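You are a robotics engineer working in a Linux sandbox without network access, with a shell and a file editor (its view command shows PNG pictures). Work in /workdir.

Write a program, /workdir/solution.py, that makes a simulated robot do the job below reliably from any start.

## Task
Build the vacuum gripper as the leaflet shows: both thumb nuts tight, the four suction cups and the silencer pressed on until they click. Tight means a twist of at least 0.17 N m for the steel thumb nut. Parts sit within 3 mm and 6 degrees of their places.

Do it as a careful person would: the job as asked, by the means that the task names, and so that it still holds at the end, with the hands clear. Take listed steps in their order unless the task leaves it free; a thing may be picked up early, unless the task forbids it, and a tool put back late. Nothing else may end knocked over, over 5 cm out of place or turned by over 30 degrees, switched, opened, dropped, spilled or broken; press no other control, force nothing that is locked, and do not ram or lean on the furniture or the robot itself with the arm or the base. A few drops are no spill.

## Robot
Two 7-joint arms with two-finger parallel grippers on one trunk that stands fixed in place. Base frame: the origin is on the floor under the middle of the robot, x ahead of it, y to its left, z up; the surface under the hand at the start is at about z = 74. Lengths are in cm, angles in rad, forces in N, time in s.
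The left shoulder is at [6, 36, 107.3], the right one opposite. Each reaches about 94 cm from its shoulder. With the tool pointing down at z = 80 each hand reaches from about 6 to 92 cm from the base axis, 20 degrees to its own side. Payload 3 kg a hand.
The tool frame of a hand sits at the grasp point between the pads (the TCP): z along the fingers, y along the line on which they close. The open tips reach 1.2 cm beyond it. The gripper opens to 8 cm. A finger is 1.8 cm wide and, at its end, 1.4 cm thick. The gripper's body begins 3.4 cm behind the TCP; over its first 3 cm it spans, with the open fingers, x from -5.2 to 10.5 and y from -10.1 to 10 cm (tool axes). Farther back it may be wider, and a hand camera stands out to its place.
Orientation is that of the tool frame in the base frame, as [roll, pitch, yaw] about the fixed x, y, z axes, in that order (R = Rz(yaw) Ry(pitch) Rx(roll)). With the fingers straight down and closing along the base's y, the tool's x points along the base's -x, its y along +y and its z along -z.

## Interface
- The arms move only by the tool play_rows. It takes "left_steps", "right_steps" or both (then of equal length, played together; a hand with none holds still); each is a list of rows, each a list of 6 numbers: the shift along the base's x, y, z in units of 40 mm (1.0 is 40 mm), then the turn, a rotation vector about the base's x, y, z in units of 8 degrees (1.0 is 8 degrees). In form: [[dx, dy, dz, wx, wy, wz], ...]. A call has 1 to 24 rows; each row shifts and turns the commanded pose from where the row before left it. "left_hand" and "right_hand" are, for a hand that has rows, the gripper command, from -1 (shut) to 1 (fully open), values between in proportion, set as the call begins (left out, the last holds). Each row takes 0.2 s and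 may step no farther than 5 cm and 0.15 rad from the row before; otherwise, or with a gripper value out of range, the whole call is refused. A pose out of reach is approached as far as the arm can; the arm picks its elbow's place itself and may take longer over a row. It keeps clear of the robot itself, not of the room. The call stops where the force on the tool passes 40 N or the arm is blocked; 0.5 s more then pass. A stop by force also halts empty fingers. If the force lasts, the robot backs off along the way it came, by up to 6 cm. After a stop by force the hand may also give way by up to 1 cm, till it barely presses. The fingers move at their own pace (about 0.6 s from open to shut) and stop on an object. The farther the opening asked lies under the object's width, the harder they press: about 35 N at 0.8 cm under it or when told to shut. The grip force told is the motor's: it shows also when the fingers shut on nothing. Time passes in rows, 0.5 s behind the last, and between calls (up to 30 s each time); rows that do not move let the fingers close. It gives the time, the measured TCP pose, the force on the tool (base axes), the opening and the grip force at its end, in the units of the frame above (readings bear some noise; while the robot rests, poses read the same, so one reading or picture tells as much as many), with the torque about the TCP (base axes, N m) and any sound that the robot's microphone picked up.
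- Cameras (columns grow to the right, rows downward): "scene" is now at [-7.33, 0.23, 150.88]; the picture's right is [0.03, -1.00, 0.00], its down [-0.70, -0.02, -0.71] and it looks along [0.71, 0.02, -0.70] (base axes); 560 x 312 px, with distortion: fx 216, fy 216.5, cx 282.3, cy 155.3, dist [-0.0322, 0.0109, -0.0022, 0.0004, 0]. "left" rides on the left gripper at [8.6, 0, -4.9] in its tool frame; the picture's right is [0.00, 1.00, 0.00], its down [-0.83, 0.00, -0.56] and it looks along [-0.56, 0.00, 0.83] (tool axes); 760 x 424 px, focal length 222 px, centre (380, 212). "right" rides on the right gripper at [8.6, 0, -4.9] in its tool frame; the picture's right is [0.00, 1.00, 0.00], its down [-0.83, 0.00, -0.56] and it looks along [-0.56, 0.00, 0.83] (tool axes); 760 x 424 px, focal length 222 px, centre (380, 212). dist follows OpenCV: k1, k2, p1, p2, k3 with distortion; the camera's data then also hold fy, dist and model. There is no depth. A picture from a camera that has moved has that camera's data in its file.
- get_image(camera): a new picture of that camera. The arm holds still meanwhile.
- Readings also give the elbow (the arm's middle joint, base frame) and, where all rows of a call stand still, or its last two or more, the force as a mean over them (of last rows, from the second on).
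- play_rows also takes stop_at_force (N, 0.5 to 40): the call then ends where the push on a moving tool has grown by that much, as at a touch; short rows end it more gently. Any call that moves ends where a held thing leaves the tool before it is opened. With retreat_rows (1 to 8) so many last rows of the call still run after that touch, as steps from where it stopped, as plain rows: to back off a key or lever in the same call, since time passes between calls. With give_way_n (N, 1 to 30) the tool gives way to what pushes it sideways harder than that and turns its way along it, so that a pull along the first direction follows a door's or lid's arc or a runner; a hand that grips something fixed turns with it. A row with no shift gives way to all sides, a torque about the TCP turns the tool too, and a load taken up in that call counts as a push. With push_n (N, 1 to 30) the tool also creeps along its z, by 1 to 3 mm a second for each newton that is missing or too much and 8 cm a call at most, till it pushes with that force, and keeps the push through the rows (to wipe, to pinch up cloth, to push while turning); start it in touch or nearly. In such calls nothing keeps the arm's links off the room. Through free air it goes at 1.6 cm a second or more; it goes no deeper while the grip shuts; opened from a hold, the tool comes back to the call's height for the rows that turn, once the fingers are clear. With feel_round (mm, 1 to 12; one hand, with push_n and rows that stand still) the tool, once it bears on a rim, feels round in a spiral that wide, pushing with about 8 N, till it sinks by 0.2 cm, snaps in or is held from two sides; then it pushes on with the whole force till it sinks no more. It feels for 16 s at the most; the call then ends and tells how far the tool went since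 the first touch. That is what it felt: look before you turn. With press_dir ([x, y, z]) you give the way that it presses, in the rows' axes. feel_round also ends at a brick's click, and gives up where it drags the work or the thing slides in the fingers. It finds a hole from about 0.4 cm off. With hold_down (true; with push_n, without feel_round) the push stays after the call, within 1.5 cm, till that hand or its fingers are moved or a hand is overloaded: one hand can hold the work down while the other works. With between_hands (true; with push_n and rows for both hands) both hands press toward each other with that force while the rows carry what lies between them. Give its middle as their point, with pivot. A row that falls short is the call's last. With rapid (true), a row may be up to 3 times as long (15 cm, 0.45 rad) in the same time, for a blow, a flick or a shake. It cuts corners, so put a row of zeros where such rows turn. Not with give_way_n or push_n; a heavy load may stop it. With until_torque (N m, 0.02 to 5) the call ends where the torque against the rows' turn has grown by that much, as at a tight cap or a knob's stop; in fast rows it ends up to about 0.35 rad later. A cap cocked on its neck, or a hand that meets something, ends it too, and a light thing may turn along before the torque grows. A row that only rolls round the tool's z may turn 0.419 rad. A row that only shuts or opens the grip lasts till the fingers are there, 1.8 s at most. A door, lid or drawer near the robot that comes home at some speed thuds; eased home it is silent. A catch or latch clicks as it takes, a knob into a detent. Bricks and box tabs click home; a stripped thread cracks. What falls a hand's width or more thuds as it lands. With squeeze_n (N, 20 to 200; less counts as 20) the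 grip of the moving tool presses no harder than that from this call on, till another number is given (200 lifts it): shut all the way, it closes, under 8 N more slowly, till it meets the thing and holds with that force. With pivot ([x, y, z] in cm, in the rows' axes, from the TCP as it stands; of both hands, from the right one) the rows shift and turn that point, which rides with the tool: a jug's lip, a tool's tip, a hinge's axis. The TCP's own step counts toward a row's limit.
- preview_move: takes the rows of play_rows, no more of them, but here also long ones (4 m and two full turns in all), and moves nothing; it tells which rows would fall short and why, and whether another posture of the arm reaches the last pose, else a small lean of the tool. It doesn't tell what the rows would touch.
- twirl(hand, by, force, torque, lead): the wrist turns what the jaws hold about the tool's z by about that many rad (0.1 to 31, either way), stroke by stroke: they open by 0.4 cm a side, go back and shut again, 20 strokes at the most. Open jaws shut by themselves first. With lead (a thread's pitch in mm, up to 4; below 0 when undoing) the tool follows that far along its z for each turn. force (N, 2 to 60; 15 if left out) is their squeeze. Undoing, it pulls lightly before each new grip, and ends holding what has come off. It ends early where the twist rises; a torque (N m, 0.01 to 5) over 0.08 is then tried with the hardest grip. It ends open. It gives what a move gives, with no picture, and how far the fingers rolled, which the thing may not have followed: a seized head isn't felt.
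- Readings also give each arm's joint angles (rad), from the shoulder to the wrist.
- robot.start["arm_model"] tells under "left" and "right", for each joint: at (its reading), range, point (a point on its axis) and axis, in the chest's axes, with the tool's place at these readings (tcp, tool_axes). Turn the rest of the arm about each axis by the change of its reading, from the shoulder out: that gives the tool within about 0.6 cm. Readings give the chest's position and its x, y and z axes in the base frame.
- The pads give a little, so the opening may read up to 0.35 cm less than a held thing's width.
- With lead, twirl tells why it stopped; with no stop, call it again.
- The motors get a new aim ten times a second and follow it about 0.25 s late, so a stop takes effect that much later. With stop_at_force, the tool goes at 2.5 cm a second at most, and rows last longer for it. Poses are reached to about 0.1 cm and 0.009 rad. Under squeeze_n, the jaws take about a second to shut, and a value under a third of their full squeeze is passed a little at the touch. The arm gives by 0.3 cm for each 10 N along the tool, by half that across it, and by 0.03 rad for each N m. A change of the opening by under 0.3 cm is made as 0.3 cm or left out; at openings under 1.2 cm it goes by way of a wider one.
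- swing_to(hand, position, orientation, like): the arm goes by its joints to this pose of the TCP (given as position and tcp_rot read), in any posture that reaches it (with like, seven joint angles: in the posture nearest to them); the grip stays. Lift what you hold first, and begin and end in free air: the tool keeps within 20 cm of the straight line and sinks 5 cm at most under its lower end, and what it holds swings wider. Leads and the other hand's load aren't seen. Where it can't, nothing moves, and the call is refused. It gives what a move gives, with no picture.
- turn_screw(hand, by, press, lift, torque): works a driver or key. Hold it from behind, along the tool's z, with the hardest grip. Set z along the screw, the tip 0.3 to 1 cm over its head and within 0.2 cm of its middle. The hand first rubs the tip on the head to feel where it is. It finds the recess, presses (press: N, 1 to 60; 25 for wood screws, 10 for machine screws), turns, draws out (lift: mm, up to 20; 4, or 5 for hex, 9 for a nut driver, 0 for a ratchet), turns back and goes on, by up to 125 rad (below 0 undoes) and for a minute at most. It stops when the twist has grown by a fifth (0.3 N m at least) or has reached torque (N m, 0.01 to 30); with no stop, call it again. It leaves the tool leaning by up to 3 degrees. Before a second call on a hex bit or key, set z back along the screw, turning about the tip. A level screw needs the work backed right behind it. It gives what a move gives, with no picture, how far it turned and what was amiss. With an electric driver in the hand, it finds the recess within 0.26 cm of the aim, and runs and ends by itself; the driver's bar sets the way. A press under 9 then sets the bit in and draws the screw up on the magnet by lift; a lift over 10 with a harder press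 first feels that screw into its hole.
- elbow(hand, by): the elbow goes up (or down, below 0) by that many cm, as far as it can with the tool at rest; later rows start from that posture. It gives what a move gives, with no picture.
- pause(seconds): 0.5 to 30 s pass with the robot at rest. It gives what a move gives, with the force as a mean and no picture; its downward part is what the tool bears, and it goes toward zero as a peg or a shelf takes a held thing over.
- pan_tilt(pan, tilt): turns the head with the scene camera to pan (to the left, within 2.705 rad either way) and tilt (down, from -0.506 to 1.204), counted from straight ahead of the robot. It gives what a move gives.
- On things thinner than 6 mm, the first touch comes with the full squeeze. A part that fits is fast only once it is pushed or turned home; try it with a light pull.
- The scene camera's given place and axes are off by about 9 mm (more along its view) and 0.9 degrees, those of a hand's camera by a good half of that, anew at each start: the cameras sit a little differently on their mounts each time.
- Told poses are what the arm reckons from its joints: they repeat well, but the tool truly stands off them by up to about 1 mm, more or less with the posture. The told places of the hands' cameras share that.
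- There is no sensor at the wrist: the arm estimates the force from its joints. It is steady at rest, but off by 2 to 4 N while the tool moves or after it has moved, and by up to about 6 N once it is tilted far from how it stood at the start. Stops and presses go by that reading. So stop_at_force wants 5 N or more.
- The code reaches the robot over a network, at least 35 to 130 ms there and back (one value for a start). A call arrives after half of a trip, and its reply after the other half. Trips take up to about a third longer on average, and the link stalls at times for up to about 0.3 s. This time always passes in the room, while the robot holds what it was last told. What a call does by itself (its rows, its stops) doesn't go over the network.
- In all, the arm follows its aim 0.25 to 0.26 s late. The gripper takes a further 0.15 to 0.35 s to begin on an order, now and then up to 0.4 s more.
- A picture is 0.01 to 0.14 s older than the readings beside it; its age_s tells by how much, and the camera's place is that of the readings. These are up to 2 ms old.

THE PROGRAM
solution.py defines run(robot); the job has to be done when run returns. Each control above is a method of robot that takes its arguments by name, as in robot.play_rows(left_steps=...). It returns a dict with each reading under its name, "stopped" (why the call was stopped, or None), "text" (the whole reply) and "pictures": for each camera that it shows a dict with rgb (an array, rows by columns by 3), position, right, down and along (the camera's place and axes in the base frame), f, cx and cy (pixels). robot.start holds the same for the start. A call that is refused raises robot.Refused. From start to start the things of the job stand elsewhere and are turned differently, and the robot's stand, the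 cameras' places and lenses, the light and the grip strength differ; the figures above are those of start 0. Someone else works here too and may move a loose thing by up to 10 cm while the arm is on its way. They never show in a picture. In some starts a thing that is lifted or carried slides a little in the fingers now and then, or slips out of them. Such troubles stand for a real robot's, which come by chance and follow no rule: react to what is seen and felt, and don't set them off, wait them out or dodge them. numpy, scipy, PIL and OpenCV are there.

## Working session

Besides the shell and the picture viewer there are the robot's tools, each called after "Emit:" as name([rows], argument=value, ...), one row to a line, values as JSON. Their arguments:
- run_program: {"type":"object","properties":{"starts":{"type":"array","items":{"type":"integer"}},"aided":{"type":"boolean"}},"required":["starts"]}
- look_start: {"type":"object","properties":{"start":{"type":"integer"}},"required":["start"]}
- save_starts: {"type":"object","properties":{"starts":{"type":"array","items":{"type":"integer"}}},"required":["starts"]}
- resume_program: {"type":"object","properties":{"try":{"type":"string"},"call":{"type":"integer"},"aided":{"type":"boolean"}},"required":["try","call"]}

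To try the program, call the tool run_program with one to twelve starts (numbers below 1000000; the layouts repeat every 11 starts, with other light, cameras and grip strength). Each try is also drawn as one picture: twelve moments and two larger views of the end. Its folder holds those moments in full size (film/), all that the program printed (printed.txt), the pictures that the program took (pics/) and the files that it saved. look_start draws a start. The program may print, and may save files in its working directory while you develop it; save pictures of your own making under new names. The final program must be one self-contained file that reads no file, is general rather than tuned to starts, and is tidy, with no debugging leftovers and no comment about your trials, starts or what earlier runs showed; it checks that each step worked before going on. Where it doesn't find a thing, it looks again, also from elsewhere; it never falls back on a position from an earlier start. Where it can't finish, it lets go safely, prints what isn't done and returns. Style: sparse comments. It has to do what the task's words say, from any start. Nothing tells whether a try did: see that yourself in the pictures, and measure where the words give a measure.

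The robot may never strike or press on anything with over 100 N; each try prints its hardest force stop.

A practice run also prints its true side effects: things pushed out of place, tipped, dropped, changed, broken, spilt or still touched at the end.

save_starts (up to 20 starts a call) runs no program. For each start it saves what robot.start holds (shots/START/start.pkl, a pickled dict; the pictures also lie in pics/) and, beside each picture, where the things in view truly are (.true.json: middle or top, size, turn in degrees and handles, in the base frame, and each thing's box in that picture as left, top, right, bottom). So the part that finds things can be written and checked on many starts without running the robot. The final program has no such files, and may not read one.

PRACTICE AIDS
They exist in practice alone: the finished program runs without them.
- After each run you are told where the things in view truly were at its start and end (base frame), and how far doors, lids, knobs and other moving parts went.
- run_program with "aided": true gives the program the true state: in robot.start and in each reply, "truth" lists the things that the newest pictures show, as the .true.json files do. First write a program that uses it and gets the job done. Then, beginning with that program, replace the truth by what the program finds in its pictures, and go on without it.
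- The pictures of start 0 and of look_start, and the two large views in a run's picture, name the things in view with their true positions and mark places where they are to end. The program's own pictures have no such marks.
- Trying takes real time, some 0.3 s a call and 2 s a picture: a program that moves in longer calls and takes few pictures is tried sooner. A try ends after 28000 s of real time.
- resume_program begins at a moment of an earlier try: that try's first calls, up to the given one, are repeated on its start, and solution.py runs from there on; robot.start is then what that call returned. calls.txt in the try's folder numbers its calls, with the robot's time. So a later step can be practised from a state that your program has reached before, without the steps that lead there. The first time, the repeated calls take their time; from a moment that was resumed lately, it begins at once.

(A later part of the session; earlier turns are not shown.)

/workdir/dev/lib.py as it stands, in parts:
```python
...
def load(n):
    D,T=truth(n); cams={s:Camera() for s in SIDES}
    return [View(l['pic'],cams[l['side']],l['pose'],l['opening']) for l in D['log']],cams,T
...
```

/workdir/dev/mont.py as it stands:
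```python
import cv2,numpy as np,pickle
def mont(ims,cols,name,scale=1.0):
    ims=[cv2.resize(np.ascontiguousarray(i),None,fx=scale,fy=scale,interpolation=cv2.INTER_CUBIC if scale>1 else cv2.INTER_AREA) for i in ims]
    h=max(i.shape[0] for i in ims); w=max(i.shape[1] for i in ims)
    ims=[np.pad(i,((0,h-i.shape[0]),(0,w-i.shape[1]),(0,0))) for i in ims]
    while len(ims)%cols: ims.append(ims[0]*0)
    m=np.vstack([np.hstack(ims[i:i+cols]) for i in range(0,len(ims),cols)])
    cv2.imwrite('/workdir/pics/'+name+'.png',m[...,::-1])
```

Emit:
run_program(starts=[4,0,6,7], aided=true)

```text
start 4: the program ran to its end; ended at 661 s after 340 calls; force stops 0; side effects: none; picture: runs/018_start4/film.png
truly, at the start (base frame, cm): gripper manifold middle [61.5, -4.2, 76.2], turned -94.0 degrees; brass cup stem middle [73.6, -12.3, 76.1], turned 90.0 degrees; brass cup stem middle [74.1, 24.3, 76.1], turned 120.0 degrees; brass cup stem middle [60.0, 8.2, 76.1], turned -22.0 degrees; brass cup stem middle [85.1, -10.1, 76.1], turned -45.0 degrees; clamp bar middle [77.2, -4.6, 74.5], turned -1.0 degrees; clamp bar middle [63.1, 19.4, 74.5], turned -116.0 degrees; suction cup middle [72.1, -38.2, 75.1], turned -34.0 degrees; suction cup middle [79.5, -19.9, 75.1], turned 73.0 degrees; suction cup middle [71.8, 2.2, 75.1], turned -174.0 degrees; suction cup middle [60.5, -17.7, 75.1], turned -60.0 degrees; steel thumb nut middle [59.9, -25.6, 74.7], turned -89.0 degrees; steel thumb nut middle [70.0, -16.3, 74.7], turned -109.0 degrees; silencer cartridge middle [81.0, 1.2, 74.7], turned -55.0 degrees; silencer block middle [67.0, -22.0, 74.9], turned -90.0 degrees; stem block middle [82.0, 11.0, 74.7], turned -90.0 degrees
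truly, at the end (base frame, cm): gripper manifold middle [61.2, -4.3, 76.2], turned -101.0 degrees; brass cup stem middle [63.5, -7.6, 77.1], turned 94.0 degrees; brass cup stem middle [65.2, 1.4, 77.1], turned 93.0 degrees; brass cup stem middle [59.5, 2.5, 77.1], turned -46.0 degrees; brass cup stem middle [57.8, -6.6, 77.1], turned -30.0 degrees; clamp bar middle [58.7, -2.0, 76.3], turned 79.0 degrees; clamp bar middle [64.4, -3.1, 76.3], turned -101.0 degrees; suction cup middle [65.2, 1.4, 79.5], turned 7.0 degrees; suction cup middle [63.5, -7.6, 79.5], turned 80.0 degrees; suction cup middle [57.8, -6.6, 79.5], turned 163.0 degrees; suction cup middle [59.5, 2.5, 79.5], turned -40.0 degrees; steel thumb nut middle [64.4, -3.1, 77.5], turned -49.0 degrees; steel thumb nut middle [58.7, -2.0, 77.5], turned -117.0 degrees; silencer cartridge middle [60.0, -10.6, 76.3], turned 2.0 degrees; silencer block middle [67.0, -22.0, 74.9], turned -90.0 degrees

start 0: the program ran to its end; ended at 875 s after 438 calls; force stops 0; side effects: none; picture: runs/018_start0/film.png
truly, at the start (base frame, cm): gripper manifold middle [73.6, 6.5, 76.2], turned -94.0 degrees; brass cup stem middle [58.1, 8.5, 76.1], turned 74.0 degrees; brass cup stem middle [86.1, 2.6, 76.1], turned 50.0 degrees; brass cup stem middle [77.2, 34.5, 76.1], turned -14.0 degrees; brass cup stem middle [92.0, -12.2, 76.1], turned -96.0 degrees; clamp bar middle [63.1, 35.3, 74.5], turned 16.0 degrees; clamp bar middle [82.7, 12.1, 74.5], turned -105.0 degrees; suction cup middle [71.3, 20.4, 75.1], turned -26.0 degrees; suction cup middle [64.5, 12.2, 75.1], turned 116.0 degrees; suction cup middle [70.6, -29.8, 75.1], turned 26.0 degrees; suction cup middle [62.4, -21.5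, 75.1], turned 21.0 degrees; steel thumb nut middle [68.9, -14.6, 74.7], turned 30.0 degrees; steel thumb nut middle [60.9, -3.8, 74.7], turned -53.0 degrees; silencer cartridge middle [61.7, 20.8, 74.7], turned -95.0 degrees; silencer block middle [67.0, -7.0, 74.9], turned -90.0 degrees; cup board middle [80.5, -14.0, 74.7], turned -90.0 degrees
truly, at the end (base frame, cm): gripper manifold middle [73.3, 6.6, 76.2], turned -94.0 degrees; brass cup stem middle [70.2, 4.0, 77.1], turned 60.0 degrees; brass cup stem middle [76.7, 12.8, 77.1], turned 74.0 degrees; brass cup stem middle [76.0, 3.6, 77.1], turned -45.0 degrees; brass cup stem middle [70.8, 13.2, 77.1], turned -120.0 degrees; clamp bar middle [76.3, 8.1, 76.3], turned 86.0 degrees; clamp bar middle [70.5, 8.6, 76.3], turned -94.0 degrees; suction cup middle [71.3, 20.4, 75.1], turned -26.0 degrees; suction cup middle [64.5, 12.2, 75.1], turned 116.0 degrees; suction cup middle [70.6, -29.8, 75.1], turned 26.0 degrees; suction cup middle [62.4, -21.5, 75.1], turned 21.0 degrees; steel thumb nut middle [70.5, 8.6, 77.5], turned 149.0 degrees; steel thumb nut middle [76.3, 8.2, 77.5], turned -72.0 degrees; silencer cartridge middle [61.7, 20.8, 74.7], turned -95.0 degrees
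Looking again: something lies where the stem was to go
Looking again: the nut does not sit as it should
Looking again: the nut does not sit as it should
Looking again: the nut does not sit as it should
Looking again: the nut does not sit as it should
Not done: nut
Not done: cup
Not done: cup
Not done: cup
Not done: cup
Not done: silencer

start 6: the program ran to its end; ended at 334 s after 153 calls; force stops 0; side effects: none; picture: runs/018_start6/film.png
truly, at the start (base frame, cm): gripper manifold middle [69.7, 9.9, 76.2], turned 156.0 degrees; brass cup stem middle [66.2, 40.2, 76.1], turned -28.0 degrees; brass cup stem middle [65.7, 28.5, 76.1], turned -175.0 degrees; brass cup stem middle [57.0, 14.9, 76.1], turned 126.0 degrees; brass cup stem middle [71.3, 27.2, 76.1], turned -14.0 degrees; clamp bar middle [57.4, 28.1, 74.5], turned -92.0 degrees; clamp bar middle [66.6, 22.7, 74.5], turned -177.0 degrees; suction cup middle [82.2, 18.0, 75.1], turned 167.0 degrees; suction cup middle [69.5, -17.8, 74.9], turned -75.0 degrees; suction cup middle [84.4, 5.9, 75.1], turned 145.0 degrees; suction cup middle [89.2, 20.1, 75.1], turned 165.0 degrees; steel thumb nut middle [89.0, 11.7, 74.7], turned -140.0 degrees; steel thumb nut middle [60.6, -19.1, 74.7], turned -16.0 degrees; silencer cartridge middle [77.4, 22.7, 74.7], turned -15.0 degrees; silencer block middle [67.0, -2.0, 74.9], turned -90.0 degrees; cup board middle [78.1, -14.1, 74.7], turned -118.0 degrees
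truly, at the end (base frame, cm): gripper manifold middle [69.7, 9.9, 76.2], turned 156.0 degrees; brass cup stem middle [72.6, 10.6, 76.5], turned 157.0 degrees; brass cup stem middle [68.3, 13.7, 77.1], turned 176.0 degrees; brass cup stem middle [65.9, 8.4, 77.1], turned 131.0 degrees; brass cup stem middle [74.3, 4.7, 77.1], turned -23.0 degrees; clamp bar middle [57.4, 28.1, 74.5], turned -92.0 degrees; clamp bar middle [66.6, 22.7, 74.5], turned -177.0 degrees; suction cup middle [82.2, 18.0, 75.1], turned 167.0 degrees; suction cup middle [69.5, -17.8, 74.9], turned -75.0 degrees; suction cup middle [84.4, 5.9, 75.1], turned 145.0 degrees; suction cup middle [89.2, 20.1, 75.1], turned 165.0 degrees; steel thumb nut middle [89.0, 11.7, 74.7], turned -140.0 degrees; steel thumb nut middle [60.6, -19.1, 74.7], turned -16.0 degrees; silencer cartridge middle [77.4, 22.7, 74.7], turned -15.0 degrees
Looking again: the stem slipped out of the fingers
Looking again: no way was found to take a stem
Looking again: no way was found to take a stem
Looking again: no way was found to take a stem
Looking again: no stem was found
Not done: stem
Not done: bar
Not done: bar
Not done: nut
Not done: nut
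Not done: cup
Not done: cup
Not done: cup
Not done: cup
Not done: silencer

start 7: the program crashed; ended at 882 s after 434 calls; force stops 0; side effects: none; picture: runs/018_start7/film.png
truly, at the start (base frame, cm): gripper manifold middle [80.2, 7.0, 76.2], turned -94.0 degrees; brass cup stem middle [67.9, 6.0, 76.1], turned -92.0 degrees; brass cup stem middle [68.5, 11.0, 76.1], turned -11.0 degrees; brass cup stem middle [63.5, 0.4, 76.1], turned 43.0 degrees; brass cup stem middle [70.0, -3.5, 76.1], turned -86.0 degrees; clamp bar middle [87.4, 30.9, 74.5], turned -19.0 degrees; clamp bar middle [68.5, 24.3, 74.5], turned -104.0 degrees; suction cup middle [65.5, -6.5, 75.1], turned 1.0 degrees; suction cup middle [67.5, -20.3, 75.1], turned 108.0 degrees; suction cup middle [71.0, -26.2, 75.1], turned 126.0 degrees; suction cup middle [88.5, -11.2, 75.1], turned 2.0 degrees; steel thumb nut middle [61.8, 5.0, 74.7], turned 97.0 degrees; steel thumb nut middle [71.9, -34.1, 74.7], turned -79.0 degrees; silencer cartridge middle [59.7, -10.1, 74.7], turned -36.0 degrees; stem block middle [82.0, 21.0, 74.7], turned -90.0 degrees; silencer block middle [67.0, -12.0, 74.9], turned -90.0 degrees
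truly, at the end (base frame, cm): gripper manifold middle [72.3, 7.7, 76.2], turned -92.0 degrees; brass cup stem middle [69.6, 14.1, 77.1], turned -92.0 degrees; brass cup stem middle [75.1, 4.8, 77.1], turned -30.0 degrees; brass cup stem middle [75.4, 14.0, 77.1], turned 48.0 degrees; brass cup stem middle [69.3, 4.9, 77.1], turned -92.0 degrees; clamp bar middle [69.5, 9.5, 76.3], turned -91.0 degrees; clamp bar middle [75.2, 9.5, 76.3], turned -92.0 degrees; suction cup middle [69.3, 4.9, 79.5], turned 16.0 degrees; suction cup middle [69.6, 14.1, 79.5], turned 159.0 degrees; suction cup middle [75.4, 14.0, 79.5], turned 153.0 degrees; suction cup middle [62.5, -2.8, 75.1], turned 19.0 degrees; steel thumb nut middle [75.2, 9.4, 77.5], turned -15.0 degrees; steel thumb nut middle [69.4, 9.6, 77.5], turned 22.0 degrees; silencer cartridge middle [59.7, -10.1, 74.7], turned -36.0 degrees; silencer block middle [67.0, -12.0, 74.9], turned -90.0 degrees; cup board middle [78.5, -17.8, 74.7], turned -102.0 degrees
Looking again: the bar did not go in
Looking again: the right hand did not get there (out of reach)
Looking again: the right hand did not get there (out of reach)
Looking again: the right hand did not get there (out of reach)
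Looking again: the right hand did not get there (out of reach)
Traceback (most recent call last):
  File "solution.py", line 1463, in run
    job.finish()
    ~~~~~~~~~~^^
  File "solution.py", line 1450, in finish
    self.park(arm)
    ~~~~~~~~~^^^^^
  File "solution.py", line 1156, in park
    self.go(arm, here, self.drawn_in(arm, here), arm.rest)
    ~~~~~~~^^^^^^^^^^^^^^^^^^^^^^^^^^^^^^^^^^^^^^^^^^^^^^^
  File "solution.py", line 1127, in go
    raise Trouble(f"the {arm.side} hand did not get there ({stop or 'out of reach'})")
<run_path>.Trouble: the right hand did not get there (out of reach)
```

```bash
cd /workdir/runs; cut -c1-170 018_start4/trace.txt | grep -v "opening\|sight" | sed 's/^\[[0-9]* /[/' | awk '/stroke/{printf "%s/%s ", $4,$6; next} /press/{printf "(%s %s) ", $4, $0~/snap/?"snap " $0:""; next} {print}'
```

```text
[v12 t12] survey [61.74 -2.38] -94.1 0.93 lacking {} bar[63.0, 19.5]:0.97 bar[77.3, -4.5]:0.93 ste[85.3, -10.0]:0.93 ste[60.0, 8.2]:0.89 ste[74.1, 24.4]:0.95 ste[73.7,
[v13 t45] take stem right [60.06  8.17 76.15] seen 0.84 [ 0.04 -0.04 -0.  ] [ 0.  0. -1.]
[v15 t58]   insert None [ 0.03  0.04 -0.03] [3.2, 0.3, -0.6]
[v16 t60]   sits True True 0.91 0.75 [ 0.01  0.01 -0.1 ] spin 0.0
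[v17 t63] take stem right [ 73.76 -12.27  76.15] seen 0.88 [ 0.03  0.   -0.  ] [ 0.  0. -1.]
[v19 t76]   insert None [ 0.   -0.05  0.07] [5.7, -1.9, 1.7]
[v20 t78]   sits True True 0.9 0.71 [ 0.02 -0.   -0.05] spin 0.0
[v21 t86] take stem left [74.15 24.34 76.15] seen 0.91 [ 0.02 -0.04 -0.  ] [ 0.  0. -1.]
[v23 t98]   insert None [0.02 0.02 0.  ] [0.7, 2.2, 0.2]
[v24 t100]   sits True True 0.85 0.64 [ 0.01 -0.01 -0.01] spin 0.0
[v25 t108] take stem right [ 85.15 -10.1   76.15] seen 0.74 [-0.11 -0.08 -0.  ] [ 0.34  0.02 -0.94]
[v25 t117] set down None [ 0.03 -0.01  0.  ] [0.5, 1.5, 0.5] [ 75.87 -11.61  76.58]
[v26 t121] take stem right [ 76.15 -11.57  76.15] seen 0.88 [ 0.12  0.04 -0.  ] [ 0.  0. -1.]
[v28 t135]   insert None [-0.02  0.03  0.08] [4.6, -0.4, 2.0]
[v29 t137]   sits True True 0.92 0.71 [ 0.03 -0.   -0.08] spin -0.0
[v30 t140] take bar right [77.31 -4.54 74.5 ] seen 0.84 [ 0.   -0.02 -0.  ] [ 0.  0. -1.]
[v32 t155]   insert None [0.04 0.04 0.01] [1.0, 1.2, 2.1]
[v33 t157]   sits True True 0.91 0.96 [-0.02  0.03 -0.05] spin -0.0
[v34 t164] take bar left [63.03 19.51 74.5 ] seen 0.9 [-0.    0.01  0.  ] [ 0.  0. -1.]
[v36 t180]   insert None [0.04 0.04 0.04] [0.1, 2.8, 2.8]
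[v37 t182]   sits True True 0.72 0.93 [ 0.02  0.05 -0.01] spin 0.0
[v38 t190] take nut right [ 70.09 -16.25  74.7 ] seen 0.92 [-0.02  0.04 -0.  ] [ 0.  0. -1.]
[v40 t206]   insert STOP [-0.03  0.03 -0.02] [-0.1, -0.1, -0.2]
0.83/0.03 1.66/-0.04 2.5/-0.01 3.33/-0.08 4.16/-0.09 4.99/0.03 5.82/0.08 5.97/0.09 6.04/0.09 6.11/0.42 6.15/0.12 6.22/0.1 6.29/0.31 6.33/0.18 6.37/0.21 6.41/0.23 [v41 t330]   sits True True 0.8 0.84 [-0.03 -0.   -0.  ] spin -0.07
[v42 t339] take nut right [ 60.04 -25.51  74.7 ] seen 0.92 [ 0.01  0.06 -0.  ] [ 0.  0. -1.]
[v44 t352]   insert None [-0.    0.   -0.03] [2.2, 1.8, -1.8]
0.83/0.02 1.66/-0.05 2.5/0.04 3.33/0.15 3.37/0.03 4.2/-0.03 5.03/0.0 5.86/-0.05 5.97/-0.13 6.04/0.21 6.08/0.22 6.12/0.35 [v45 t452]   sits True True 0.75 0.84 [0.   0.01 0.  ] spin -0.04
[v46 t465] take cup right [ 60.68 -17.6   75.1 ] seen 0.82 [0.03 0.06 0.  ] [ 0.  0. -1.]
[v48 t481]   insert None [-0.04  0.01  0.06] [1.3, 0.2, 2.7]
(0.4 ) (0.8 ) (1.2 snap [v48 t484]   press 1.2 [59.77  2.77 79.86] [-3.9 -3.  23.2] heard: snap None) [v49 t488]   sits True True 0.83 0.83 [-0.04 -0.    0.02] spin 0.0
[v50 t492] take cup right [ 72.24 -38.18  75.1 ] seen 0.87 [0.01 0.04 0.  ] [ 0.  0. -1.]
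[v52 t507]   insert None [0.04 0.03 0.03] [-0.1, -1.5, 2.0]
(0.4 ) (0.8 ) (1.2 ) (1.6 snap [v52 t512]   press 1.6 [65.56  1.68 79.88] [-6.  -4.9 27.2] heard: snap None) [v53 t516]   sits True True 0.82 0.89 [-0.03  0.    0.02] spin -0.0
[v54 t519] take cup right [ 79.57 -19.86  75.1 ] seen 0.83 [-0.04  0.03  0.  ] [ 0.  0. -1.]
[v56 t534]   insert None [0.06 0.04 0.01] [0.0, -1.0, 2.1]
(0.4 ) (0.8 ) (1.2 snap [v56 t537]   press 1.2 [63.83 -7.33 79.92] [-5.  -2.6 21.7] heard: snap None) [v57 t541]   sits True True 0.91 0.89 [-0.03 -0.01  0.01] spin -0.0
[v58 t544] take cup right [71.9   2.15 75.1 ] seen 0.87 [ 0.05 -0.04  0.  ] [ 0.  0. -1.]
[v60 t562]   insert None [-0.    0.01  0.02] [-0.5, 0.6, 0.8]
(0.4 ) (0.8 ) (1.2 snap [v60 t566]   press 1.2 [58.16 -6.55 79.89] [-4.2 -1.1 21.2] heard: snap None) [v61 t569]   sits True True 0.77 0.92 [-0.05 -0.04  0.06] spin -0.0
[v62 t577] take silencer right [81.04  1.11 74.75] seen 0.81 [-0.04 -0.15  0.  ] [ 0.28  0.2  -0.94]
[v62 t588] set down None [-0.02  0.02 -0.04] [0.7, 0.3, -0.6] [63.91 13.01 75.67]
[v63 t596] take silencer left [64.26 13.72 74.75] seen 0.78 [-0.13  0.11  0.  ] [ 0.  0. -1.]
[v63 t605] hand over [ 0.   -0.71 -0.71] [-0.    0.71 -0.71] [1. 0. 0.] [54.  0. 95.]
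[v66 t631]   insert STOP [ 0.01 -0.05  0.38] [0.6, -0.3, -0.1]
[v66 t632]   leant [ 0.01 -0.05  0.38] [-1.6, -1.5, 4.0]
[v66 t649]   felt [ 0.03 -0.05 -0.04] [2.7, -0.2, 6.2] 
[v66 t650]   insert None [-0.01 -0.07 -0.04] [4.2, 0.7, 0.6]
(0.4 ) (0.8 ) (1.2 snap [v66 t654]   press 1.2 [ 60.32 -10.51  77.63] [-2.9 -2.4 18. ] heard: snap None) [v67 t657]   sits True True 0.83 0.44 [ 0.01 -0.   -0.1 ] spin -0.01
```

View /workdir/runs/018_start4/film.png

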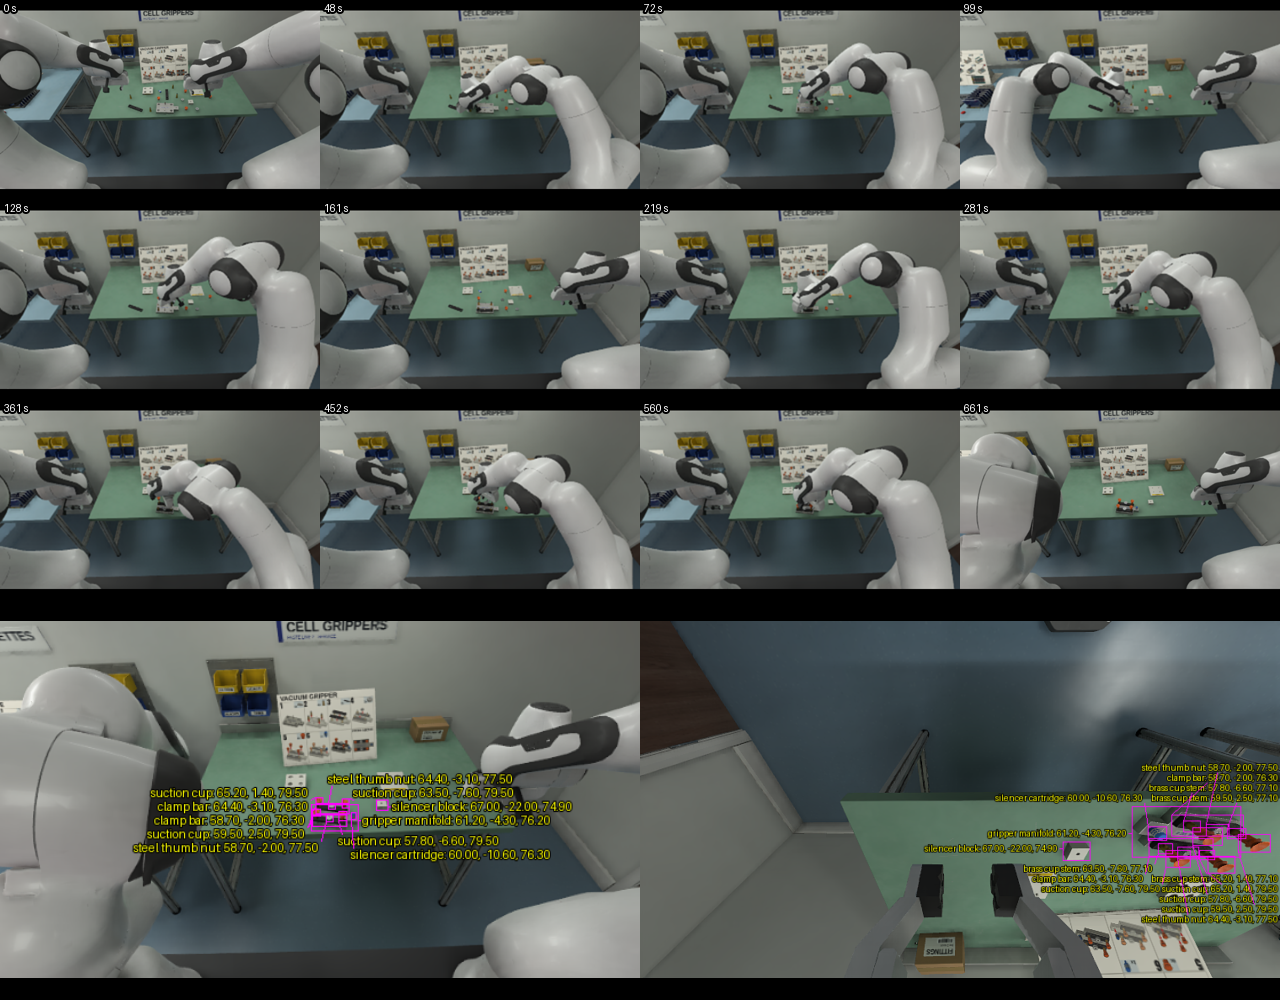

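```bash
cd /workdir/runs; cat > ../dev/tr.sh <<'EOF'
#!/bin/bash
# condensed trace
grep -v "  opening\|  sight" /workdir/runs/$1/trace.txt | sed 's/^\[\([0-9]*\) /[\1,/; s/ \[ *-*0\. *-*0\. *-1\. *\]$//' | cut -c1-${2:-150} | awk '/stroke/{printf "%s/%s ", $4,$6; next} /press/{if($0~/snap/) print; next} {print}'
EOF
chmod +x ../dev/tr.sh; for s in 4 0 6 7; do stat -c "%n %y" 018_start$s/trace.txt | cut -c1-45; done; ../dev/tr.sh 018_start0 | grep -v "sits True True\|insert None"
```

```text
018_start4/trace.txt 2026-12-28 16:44:40.4879
018_start0/trace.txt 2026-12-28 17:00:36.9622
018_start6/trace.txt 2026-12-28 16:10:09.3479
018_start7/trace.txt 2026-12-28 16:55:23.5366
[18,v12 t12] survey [73.73  8.19] -93.91 0.96 lacking {} bar[63.2, 35.3]:0.97 bar[82.7, 12.0]:0.93 ste[77.3, 34.5]:0.94 ste[86.2, 2.5]:0.96 ste[58.1, 
[21,v13 t45] take stem right [58.09  8.4  76.15] seen 0.89 [-0.02 -0.03 -0.  ]
[34,v17 t66] take stem left [77.29 34.42 76.15] seen 0.89 [ 0.01 -0.04 -0.  ]
[43,v19 t81]   insert STOP [-0.02 -0.02  0.59] [0.1, 0.7, 0.4]
[44,v19 t82]   leant [-0.01 -0.01  0.31] [0.1, 0.0, 0.4]
[49,v21 t88] take stem left [86.15  2.62 76.15] seen 0.78 [-0.05  0.07 -0.  ] [ 0.44 -0.18 -0.88]
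[54,v21 t101] set down None [0.03 0.07 0.01] [-1.9, 1.8, 1.1] [ 61.77 -12.3   76.56]
[57,v22 t105] take stem left [ 62.1  -12.42  76.15] seen 0.84 [ 0.07 -0.1  -0.  ]
[72,v26 t132] take stem right [ 92.01 -12.26  76.15] seen 0.8 [-0.06  0.03  0.  ] [ 0.64  0.17 -0.75]
[77,v26 t142] set down None [-0.02  0.13  2.3 ] [-0.3, -2.2, 2.7] [ 61.64 -12.5   76.46]
[77,v26 t142] TROUBLE something lies where the stem was to go
[96,v38 t158] survey [73.68  8.19] -93.75 0.93 lacking {} bar[63.1, 35.3]:0.98 bar[82.7, 12.0]:0.96 nut[68.9, -14.7]:0.98 nut[61.0, -3.8]:0.93 cup[64.
[100,v38 t178] set down None [-0.01 -0.05 -0.04] [0.1, -2.4, 3.4] [ 61.63 -12.4   76.46]
[104,v39 t188] take stem left [ 62.13 -12.52  76.15] seen 0.87 [ 0.14 -0.08 -0.  ]
[118,v43 t209] take bar left [63.15 35.27 74.5 ] seen 0.89 [ 0.01  0.   -0.  ]
[131,v47 t229] take bar left [82.68 12.   74.5 ] seen 0.95 [-0.05  0.01 -0.  ] [ 0.08 -0.02 -1.  ]
[136,v47 t240] set down None [-0.07  0.03 -0.01] [0.4, 0.2, 2.5] [59.75 -8.66 75.73]
[139,v48 t243] take bar left [ 61.94 -12.33  74.5 ] seen 0.93 [ 0.01  0.04 -0.  ]
[148,v50 t259]   insert STOP [0.02 0.08 0.97] [-0.9, -0.8, -1.1]
[149,v50 t260]   leant [-0.01  0.05  0.64] [-0.8, -0.1, -0.4]
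[150,v50 t267]   felt [-0.2   0.09 -0.04] [-0.9, -0.1, 1.6] 
[157,v52 t275] take nut left [60.95 -3.82 74.7 ] seen 0.85 [-0.01  0.02  0.  ]
[242,v56 t467] take nut right [ 68.83 -14.64  74.7 ] seen 0.87 [-0.07  0.05  0.  ]
[250,v58 t484]   insert STOP [ 0.02  0.01 -0.06] [0.1, -0.5, -1.9]
0.83/-0.02 1.66/-0.07 2.49/0.0 3.33/-0.01 4.16/-0.01 4.99/-0.04 5.82/0.01 5.97/-0.15 6.04/0.01 6.11/0.17 6.15/0.16 6.19/-0.01 6.26/0.33 6.3/0.01 6.37/0.12 6.45/0.12 6.52/0.24 6.56/0.09 6.63/0.2 6.67/-0.02 6.74/0.04 6.81/0.12 6.88/0.11 6.95/0.04 7.03/0.07 7.1/0.25 7.14/0.19 7.18/0.1 7.25/-0.06 7.32/-0.01 7.39/0.11 7.46/-0.15 7.54/0.01 [353,v59 t715]   sits True False 0.8 0.81 [ 0.01  0.01 -0.06] spin -0.01
[353,v59 t715] TROUBLE the nut does not sit as it should
[372,v71 t734] survey [73.36  8.31] -94.28 0.86 lacking {} cup[64.5, 12.1]:0.93 cup[70.6, -29.9]:0.93 cup[71.3, 20.4]:0.94 cup[62.4, -21.6]:0.91 sil[6
[375,v72 t756] take nut left [70.44  8.44 77.5 ] seen 0.76 [-0.02 -0.09 -0.  ]
[381,v73 t764]   sits True False 0.76 0.82 [ 0.01 -0.02 -0.  ] spin -0.0
[381,v73 t764] TROUBLE the nut does not sit as it should
[400,v85 t788] survey [73.35  8.31] -94.26 0.85 lacking {} cup[71.3, 20.4]:0.93 cup[64.5, 12.1]:0.94 cup[70.5, -29.9]:0.92 cup[62.4, -21.6]:0.90 sil[6
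[403,v86 t808] take nut left [70.52  8.49 77.5 ] seen 0.78 [ 0.06 -0.04 -0.  ]
[409,v87 t815]   sits True False 0.73 0.78 [-0.03 -0.01  0.02] spin -0.0
[409,v87 t815] TROUBLE the nut does not sit as it should
[428,v99 t838] survey [73.44  8.3 ] -94.26 0.86 lacking {} cup[71.3, 20.4]:0.94 cup[70.6, -29.9]:0.93 cup[64.5, 12.1]:0.91 cup[62.4, -21.6]:0.90 sil[6
[431,v100 t856] take nut left [70.56  8.55 77.5 ] seen 0.77 [0.02 0.04 0.  ]
[437,v101 t864]   sits True False 0.74 0.7 [ 0.01 -0.01  0.02] spin -0.0
[437,v101 t864] TROUBLE the nut does not sit as it should
```

```bash
cd /workdir/runs; ../dev/tr.sh 018_start6 330| tail -9; echo; ../dev/tr.sh 018_start7 | grep -v "sits True True\|insert None"
```

```text
[81,v36 t158]   insert None [ 0.04 -0.04 -0.  ] [-1.1, -0.3, -0.7]
[84,v37 t160]   sits True True 0.86 0.73 [ 0.01  0.04 -0.04] spin 0.0
[84,v37 t160] TROUBLE no way was found to take a stem
[103,v49 t176] survey [71.19  9.06] 155.77 0.91 lacking {} bar[66.5, 22.6]:0.96 bar[57.3, 28.0]:0.89 nut[60.6, -19.1]:0.92 nut[88.9, 11.6]:0.85 cup[69.5, -17.8]L:0.96 cup[84.3, 5.8]:0.95 cup[89.2, 20.0]:0.92 cup[82.2, 17.9]:0.87 sil[77.3, 22.6]L:0.90 ste[109.8, -31.2]L:0.58
[103,v49 t176] TROUBLE no way was found to take a stem
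[121,v61 t218] survey [71.19  9.05] 155.7 0.91 lacking {} bar[66.5, 22.6]:0.96 bar[57.3, 28.0]:0.90 nut[60.6, -19.1]:0.93 nut[88.9, 11.6]:0.86 cup[69.5, -17.8]L:0.95 cup[84.3, 5.7]:0.93 cup[89.2, 20.0]:0.88 cup[82.2, 17.9]:0.94 sil[77.3, 22.6]L:0.90 ste[109.7, -31.3]L:0.60
[121,v61 t218] TROUBLE no way was found to take a stem
[151,v81 t299] survey [71.22  9.04] 155.75 0.93 lacking {'stem': 1} bar[57.3, 28.0]:0.99 bar[66.6, 22.6]:0.99 nut[60.6, -19.2]:0.98 nut[88.9, 11.6]:0.88 cup[69.5, -17.8]L:0.96 cup[84.3, 5.7]:0.96 cup[82.2, 17.9]:0.96 cup[89.2, 20.0]:0.90 sil[77.3, 22.6]L:0.88
[151,v81 t299] TROUBLE no stem was found

[18,v12 t12] survey [80.28  8.64] -93.84 0.93 lacking {} bar[87.3, 30.9]:0.90 bar[68.5, 24.2]:0.96 ste[67.8, 5.9]:0.90 ste[68.4, 10.9]:0.88 ste[69.9, 
[18,v12 t12] haul [-8  0  0] ['stem', 'stem']
[21,v13 t49] take stem right [67.96  5.92 76.15] seen 0.8 [ 0.14  0.03 -0.  ]
[26,v13 t58] set down None [ 0.04  0.03 -0.02] [2.4, 0.7, 0.7] [ 61.23 -17.19  76.68]
[27,v13 t60] haul [-8  0  0] ['stem']
[30,v14 t69] take stem left [68.47 10.85 76.15] seen 0.85 [ 0.08 -0.02 -0.  ]
[35,v14 t79] set down None [-0.06  0.03  0.05] [1.1, 0.8, 1.6] [75.6  33.2  76.59]
[36,v14 t80] haul [-8  0  0] []
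[38,v15 t85] take manifold left [80.25  6.84 76.2 ] seen 0.81 [ 0.09 -0.    0.  ]
[61,v27 t111] survey [72.34  9.22] -81.86 0.89 lacking {} bar[68.5, 24.2]:0.95 bar[87.4, 30.9]:0.94 ste[75.4, 33.3]:0.95 ste[63.4, 0.2]:0.91 ste[69.9,
[64,v28 t134] take stem left [63.5   0.2  76.15] seen 0.82 [ 0.06 -0.01 -0.  ]
[78,v32 t153] take stem left [75.5  33.21 76.15] seen 0.88 [ 0.07 -0.09 -0.  ]
[92,v36 t173] take stem left [ 61.2  -17.35  76.15] seen 0.81 [-0.05 -0.01 -0.  ]
[106,v40 t192] take stem left [70.02 -3.61 76.15] seen 0.87 [ 0.07 -0.   -0.  ]
[120,v44 t211] take bar left [68.48 24.18 74.5 ] seen 0.91 [-0.01 -0.06 -0.  ]
[132,v48 t230] take bar left [87.41 30.74 74.5 ] seen 0.93 [ 0.05 -0.12 -0.  ]
[141,v50 t246]   insert STOP [0.02 0.07 2.62] [0.9, 0.8, 2.4]
[142,v50 t247]   leant [ 0.05 -0.08  2.61] [0.9, 2.7, 7.4]
[143,v50 t264]   felt [ 0.13 -0.    2.62] [-0.8, 1.6, 8.4] 
[145,v50 t266]   insert STOP [0.15 0.03 2.63] [0.6, 0.5, 1.7]
[146,v50 t267]   leant [ 0.2  -0.02  2.6 ] [-0.4, 0.4, 7.9]
[147,v50 t275]   felt [ 0.03 -0.11  1.72] [0.0, 0.3, 1.8] 
[149,v50 t277]   insert STOP [ 0.1  -0.08  1.25] [1.2, 0.9, 1.5]
[150,v50 t278]   leant [ 0.13 -0.09  1.21] [-0.8, 2.4, 7.0]
[151,v50 t280] TROUBLE the bar did not go in
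[170,v62 t295] survey [72.32  9.25] -81.82 0.85 lacking {} nut[61.8, 4.9]:0.96 nut[72.0, -34.0]:0.80 cup[65.4, -6.6]:0.92 cup[71.0, -26.3]:0.94 cup[67
[174,v62 t321] set down STOP [ 0.03 -0.01  0.17] [0.6, 0.4, 1.5] [64.93 26.68 75.51]
[177,v63 t324] take bar left [69.13 25.14 74.5 ] seen 0.93 [-0.1  -0.05  0.  ]
[186,v65 t341]   insert STOP [0.05 0.03 1.09] [-0.1, 1.4, 2.6]
[187,v65 t342]   leant [0.06 0.03 1.09] [-2.2, 2.7, 8.4]
[188,v65 t346]   felt [-0.08 -0.12  0.07] [-0.4, 1.7, 1.3] 
[195,v67 t354] take nut left [61.86  4.89 74.7 ] seen 0.92 [0.08 0.04 0.  ]
[242,v71 t478] take nut right [ 71.99 -34.2   74.7 ] seen 0.82 [ 0.03 -0.15  0.  ]
[296,v75 t611] take cup right [65.63 -6.4  75.1 ] seen 0.79 [0.19 0.21 0.  ]
[307,v77 t628]   press 1.6 [69.58  5.16 79.93] [-3.4 -3.1 21.2] heard: snap None
[313,v79 t636] take cup right [ 71.07 -26.23  75.1 ] seen 0.82 [0.06 0.08 0.  ]
[318,v79 t646] set down None [ 0.   -0.02  0.02] [0.1, -0.6, 2.0] [62.42 -2.78 75.55]
[322,v80 t656] take cup left [62.24 -2.89 75.1 ] seen 0.85 [-0.17 -0.07  0.  ]
[334,v82 t679]   press 1.2 [75.52 13.87 79.96] [-1.4  2.9 20.5] heard: snap None
[341,v84 t692] take cup right [ 67.49 -20.44  75.1 ] seen 0.86 [-0.07  0.01  0.  ]
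[346,v84 t702] set down STOP [-0.05  0.02  0.04] [0.1, 1.3, 0.6] [62.45 -2.79 75.52]
[350,v85 t711] take cup left [62.41 -2.77 75.1 ] seen 0.89 [0.06 0.02 0.  ]
[360,v87 t732]   press 1.2 [69.88 14.2  80.05] [-2.7  4.  23.4] heard: snap None
[367,v89 t745] take cup right [ 88.41 -11.27  75.1 ] seen 0.92 [-0.11 -0.04  0.  ] [ 0.58  0.02 -0.81]
[372,v89 t757] set down None [-0.01 -0.03 -0.06] [0.6, -1.0, 0.5] [62.18 -2.87 75.75]
[374,v89 t763] TROUBLE the right hand did not get there (out of reach)
[392,v101 t771] survey [72.23  9.48] -91.8 0.7 lacking {} cup[62.5, -2.9]L:0.94 sil[59.7, -10.1]L:0.90
[394,v101 t805] TROUBLE the right hand did not get there (out of reach)
[412,v113 t812] survey [72.19  9.5 ] -91.83 0.66 lacking {} cup[62.4, -2.9]L:0.96 sil[59.6, -10.2]L:0.88
[413,v113 t844] TROUBLE the right hand did not get there (out of reach)
[431,v125 t854] survey [72.22  9.46] -91.67 0.83 lacking {} cup[62.4, -2.9]L:0.97 sil[59.7, -10.1]L:0.88
[433,v125 t881] TROUBLE the right hand did not get there (out of reach)
```

```bash
cd /workdir/dev; ls ../runs/018_start7/film ../runs/018_start0/film; python - <<'EOF'
import cv2,glob
from mont import mont
f=sorted(glob.glob('/workdir/runs/018_start7/film/*'))[-6:]+sorted(glob.glob('/workdir/runs/018_start0/film/*'))[1:7]
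mont([cv2.imread(x)[...,::-1] for x in f],3,'vw',0.85)
EOF
sed -n 370,378p ../runs/018_start7/calls.txt; python -c "
import pickle
l=pickle.load(open('/workdir/runs/018_start7/view050.pkl','rb')); print(l['state']['truth'][:2]); print(l['pic'].keys())"
```

```text
../runs/018_start0/film:
00_0s.png
01_48s.png
02_76s.png
03_120s.png
04_154s.png
05_209s.png
06_261s.png
07_322s.png
08_402s.png
09_562s.png
10_700s.png
11_875s.png

../runs/018_start7/film:
00_0s.png
01_52s.png
02_85s.png
03_131s.png
04_166s.png
05_207s.png
06_278s.png
07_354s.png
08_441s.png
09_549s.png
10_715s.png
11_882s.png
370 753.8 s play_rows
371 755.0 s play_rows
372 757.0 s play_rows
373 758.2 s play_rows
374 762.9 s play_rows
375 764.5 s play_rows
376 764.6 s get_image
377 764.7 s get_image
378 765.9 s play_rows
[{'name': 'gripper manifold', 'centre': [72.6, 7.6, 76.2], 'size': [16.0, 9.0, 4.4], 'yaw': -82.0, 'tilt': 0, 'foot_top_z': [74.0, 78.4]}, {'name': 'brass cup stem', 'centre': [68.9, 13.5, 77.1], 'size': [1.6, 1.6, 4.3], 'yaw': -86.0, 'tilt': 0, 'foot_top_z': [75.0, 79.3]}]
dict_keys(['position', 'right', 'down', 'along', 'f', 'cx', 'cy', 'age_s', 'rgb'])
```

View /workdir/pics/vw.png

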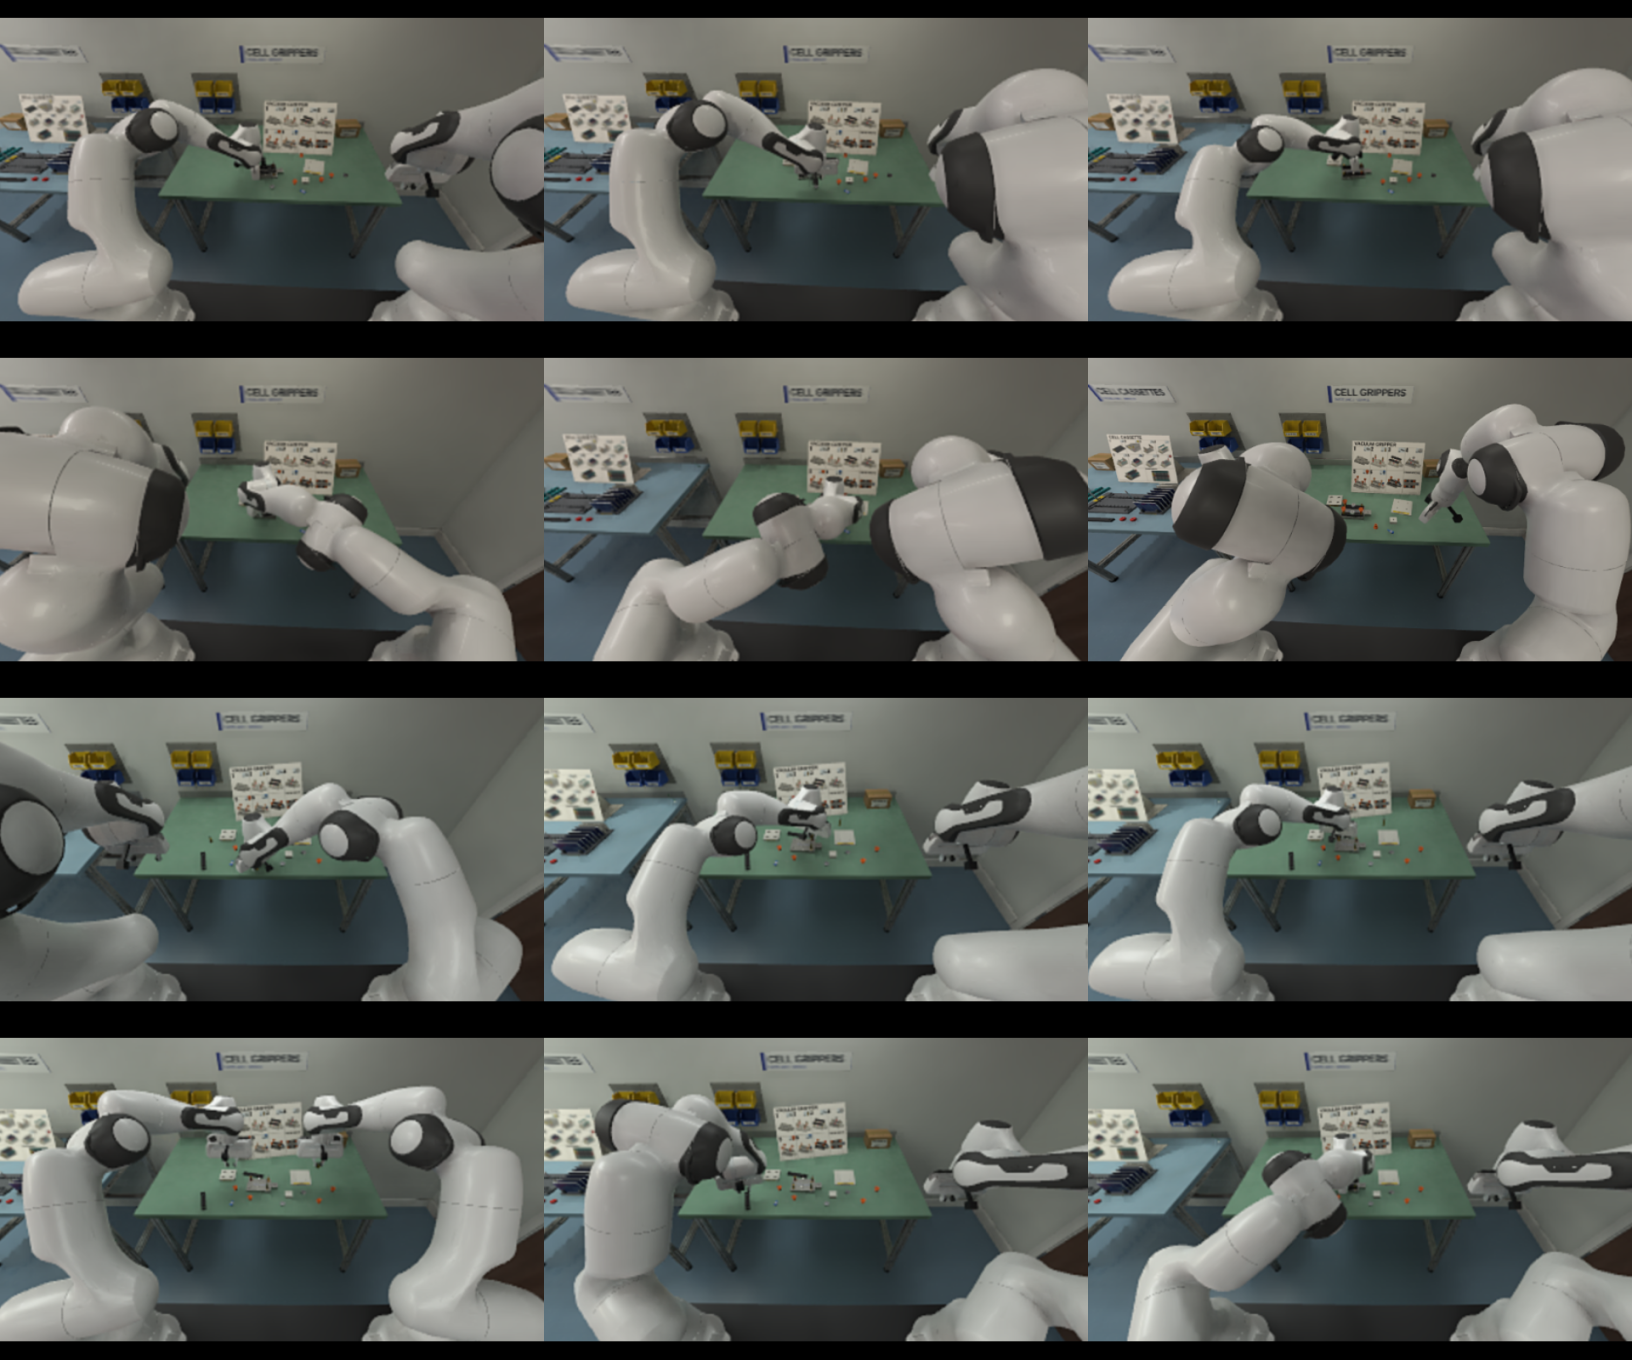

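```bash
cd /workdir/dev; export OMP_NUM_THREADS=1; cat > nuts.py <<'EOF'
import pickle,sys,glob,numpy as np
for run in sys.argv[1:]:
    fs=sorted(glob.glob(f'/workdir/runs/{run}/view*.pkl')); L=[pickle.load(open(f,'rb')) for f in fs]
    for k,l in enumerate(L):
        if not l['state'] or not l['state']['truth']: continue
        prev=L[k-1]['held']=='nut' and l['held']!='nut'; nxt=l['held']=='nut' and k+1<len(L) and L[k+1]['held']!='nut'
        if prev or nxt or (k>1 and L[k-2]['held']=='nut' and L[k-1]['held']!='nut'):
            t=l['state']['truth']; print(run,k+1,l['side'],l['held'],[ (x['centre'],x['yaw']) for x in t if 'nut' in x['name'] or 'manif' in x['name']], 'hand yaw %.0f'%np.degrees(np.arctan2(-l['pose'][1,0],-l['pose'][0,0])))
EOF
python nuts.py 018_start4 018_start0 018_start7; ../dev/tr.sh 018_start0 | grep -o "^0.83.*sits[^ ]* [A-Za-z]* [A-Za-z]*\|spin.*" | grep -A1 "^0.83" | head -3;  ../dev/tr.sh 018_start7 | grep "^0.83"; grep -c stroke ../runs/018_start7/trace.txt; grep stroke ../runs/018_start0/trace.txt | tail -25 | cut -c1-90 | head -8
```

```text
018_start4 40 right nut [([61.5, -4.2, 76.2], -94.0), ([59.9, -25.6, 74.7], -89.0), ([58.8, -2.3, 79.7], -82.0)] hand yaw 88
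018_start4 41 right None [([61.3, -4.3, 76.2], -98.0), ([59.9, -25.6, 74.7], -89.0), ([58.7, -2.1, 77.5], -114.0)] hand yaw -55
018_start4 42 right None [([61.3, -4.3, 76.2], -98.0), ([59.9, -25.6, 74.7], -89.0), ([58.7, -2.1, 77.5], -114.0)] hand yaw 11
018_start4 44 right nut [([61.3, -4.3, 76.2], -98.0), ([64.5, -3.1, 79.8], -22.0), ([58.7, -2.1, 77.5], -114.0)] hand yaw 78
018_start4 45 right None [([61.3, -4.3, 76.2], -100.0), ([64.5, -3.0, 77.5], -48.0), ([58.8, -2.0, 77.5], -116.0)] hand yaw -43
018_start4 46 right None [([61.3, -4.3, 76.2], -100.0), ([64.5, -3.0, 77.5], -48.0), ([58.8, -2.0, 77.5], -116.0)] hand yaw 49
018_start0 54 left nut [([73.3, 6.5, 76.2], -93.0), ([68.9, -14.6, 74.7], 30.0), ([76.3, 8.2, 79.7], -41.0)] hand yaw -99
018_start0 55 left None [([73.2, 6.7, 76.2], -93.0), ([68.9, -14.6, 74.7], 30.0), ([76.3, 8.3, 77.5], -71.0)] hand yaw 175
018_start0 56 right None [([73.2, 6.7, 76.2], -93.0), ([68.9, -14.6, 74.7], 30.0), ([76.3, 8.3, 77.5], -71.0)] hand yaw -56
018_start0 58 right nut [([73.2, 6.7, 76.2], -93.0), ([70.5, 8.6, 79.7], 176.0), ([76.3, 8.3, 77.5], -71.0)] hand yaw 90
018_start0 59 right None [([73.2, 6.6, 76.2], -94.0), ([70.5, 8.6, 77.5], 149.0), ([76.2, 8.2, 77.5], -72.0)] hand yaw -36
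018_start0 60 left None [([73.2, 6.6, 76.2], -94.0), ([70.5, 8.6, 77.5], 149.0), ([76.2, 8.2, 77.5], -72.0)] hand yaw 0
018_start7 69 left nut [([72.6, 7.6, 76.2], -82.0), ([75.2, 9.9, 79.7], 16.0), ([71.9, -34.1, 74.7], -79.0)] hand yaw -81
018_start7 70 left None [([72.5, 7.9, 76.2], -88.0), ([75.3, 9.8, 77.5], -12.0), ([71.9, -34.1, 74.7], -79.0)] hand yaw 164
018_start7 71 right None [([72.5, 7.9, 76.2], -88.0), ([75.3, 9.8, 77.5], -12.0), ([71.9, -34.1, 74.7], -79.0)] hand yaw -43
018_start7 73 right nut [([72.5, 7.9, 76.2], -88.0), ([75.3, 9.8, 77.5], -12.0), ([69.7, 9.5, 79.6], 53.0)] hand yaw 93
018_start7 74 right None [([72.4, 7.7, 76.2], -93.0), ([75.4, 9.4, 77.5], -17.0), ([69.6, 9.7, 77.5], 21.0)] hand yaw 2
018_start7 75 right None [([72.4, 7.7, 76.2], -93.0), ([75.4, 9.4, 77.5], -17.0), ([69.6, 9.7, 77.5], 21.0)] hand yaw 71
0.83/-0.03 1.66/-0.01 2.49/-0.02 3.33/-0.03 4.16/-0.03 4.99/-0.01 5.82/-0.06 5.97/-0.01 6.04/0.08 6.11/-0.01 6.18/0.17 6.22/-0.12 6.29/0.04 6.36/0.21 6.4/-0.1 6.47/0.04 6.55/0.18 6.59/-0.03 6.66/0.02 6.73/0.1 6.8/0.17 6.84/0.18 6.88/0.26 [239,v55 t458]   sits True True
spin -0.01
0.83/-0.02 1.66/-0.07 2.49/0.0 3.33/-0.01 4.16/-0.01 4.99/-0.04 5.82/0.01 5.97/-0.15 6.04/0.01 6.11/0.17 6.15/0.16 6.19/-0.01 6.26/0.33 6.3/0.01 6.37/0.12 6.45/0.12 6.52/0.24 6.56/0.09 6.63/0.2 6.67/-0.02 6.74/0.04 6.81/0.12 6.88/0.11 6.95/0.04 7.03/0.07 7.1/0.25 7.14/0.19 7.18/0.1 7.25/-0.06 7.32/-0.01 7.39/0.11 7.46/-0.15 7.54/0.01 [353,v59 t715]   sits True False
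0.83/-0.04 1.66/-0.05 2.49/0.01 3.33/-0.03 4.16/-0.02 4.99/0.12 5.82/0.07 5.97/-0.03 6.04/0.1 6.11/0.28 6.15/0.26 [239,v70 t465]   sits True True 0.76 0.86 [0.01 0.01 0.05] spin -0.11
0.83/0.02 1.66/-0.01 2.5/-0.02 3.33/-0.01 4.16/-0.02 4.99/-0.03 5.82/-0.05 5.97/-0.02 6.04/0.13 6.11/-0.01 6.18/0.24 6.22/0.2 6.26/0.49 [294,v74 t602]   sits True True 0.79 0.82 [-0.01  0.02 -0.01] spin -0.09
24
[278 v58 t567]   stroke 6.04 twist 0.01 [1.6, -1.9, -0.3]
[281 v58 t573]   stroke 6.11 twist 0.17 [-1.1, -1.8, 0.6]
[284 v58 t579]   stroke 6.15 twist 0.16 [-2.3, -2.4, 1.4]
[287 v58 t585]   stroke 6.19 twist -0.01 [0.6, 0.6, 0.3]
[290 v58 t592]   stroke 6.26 twist 0.33 [0.0, -1.4, 0.7]
[293 v58 t597]   stroke 6.3 twist 0.01 [-2.7, -2.2, 2.4]
[296 v58 t603]   stroke 6.37 twist 0.12 [-2.3, -1.3, 4.2]
[299 v58 t609]   stroke 6.45 twist 0.12 [-1.9, -2.0, 1.5]
```

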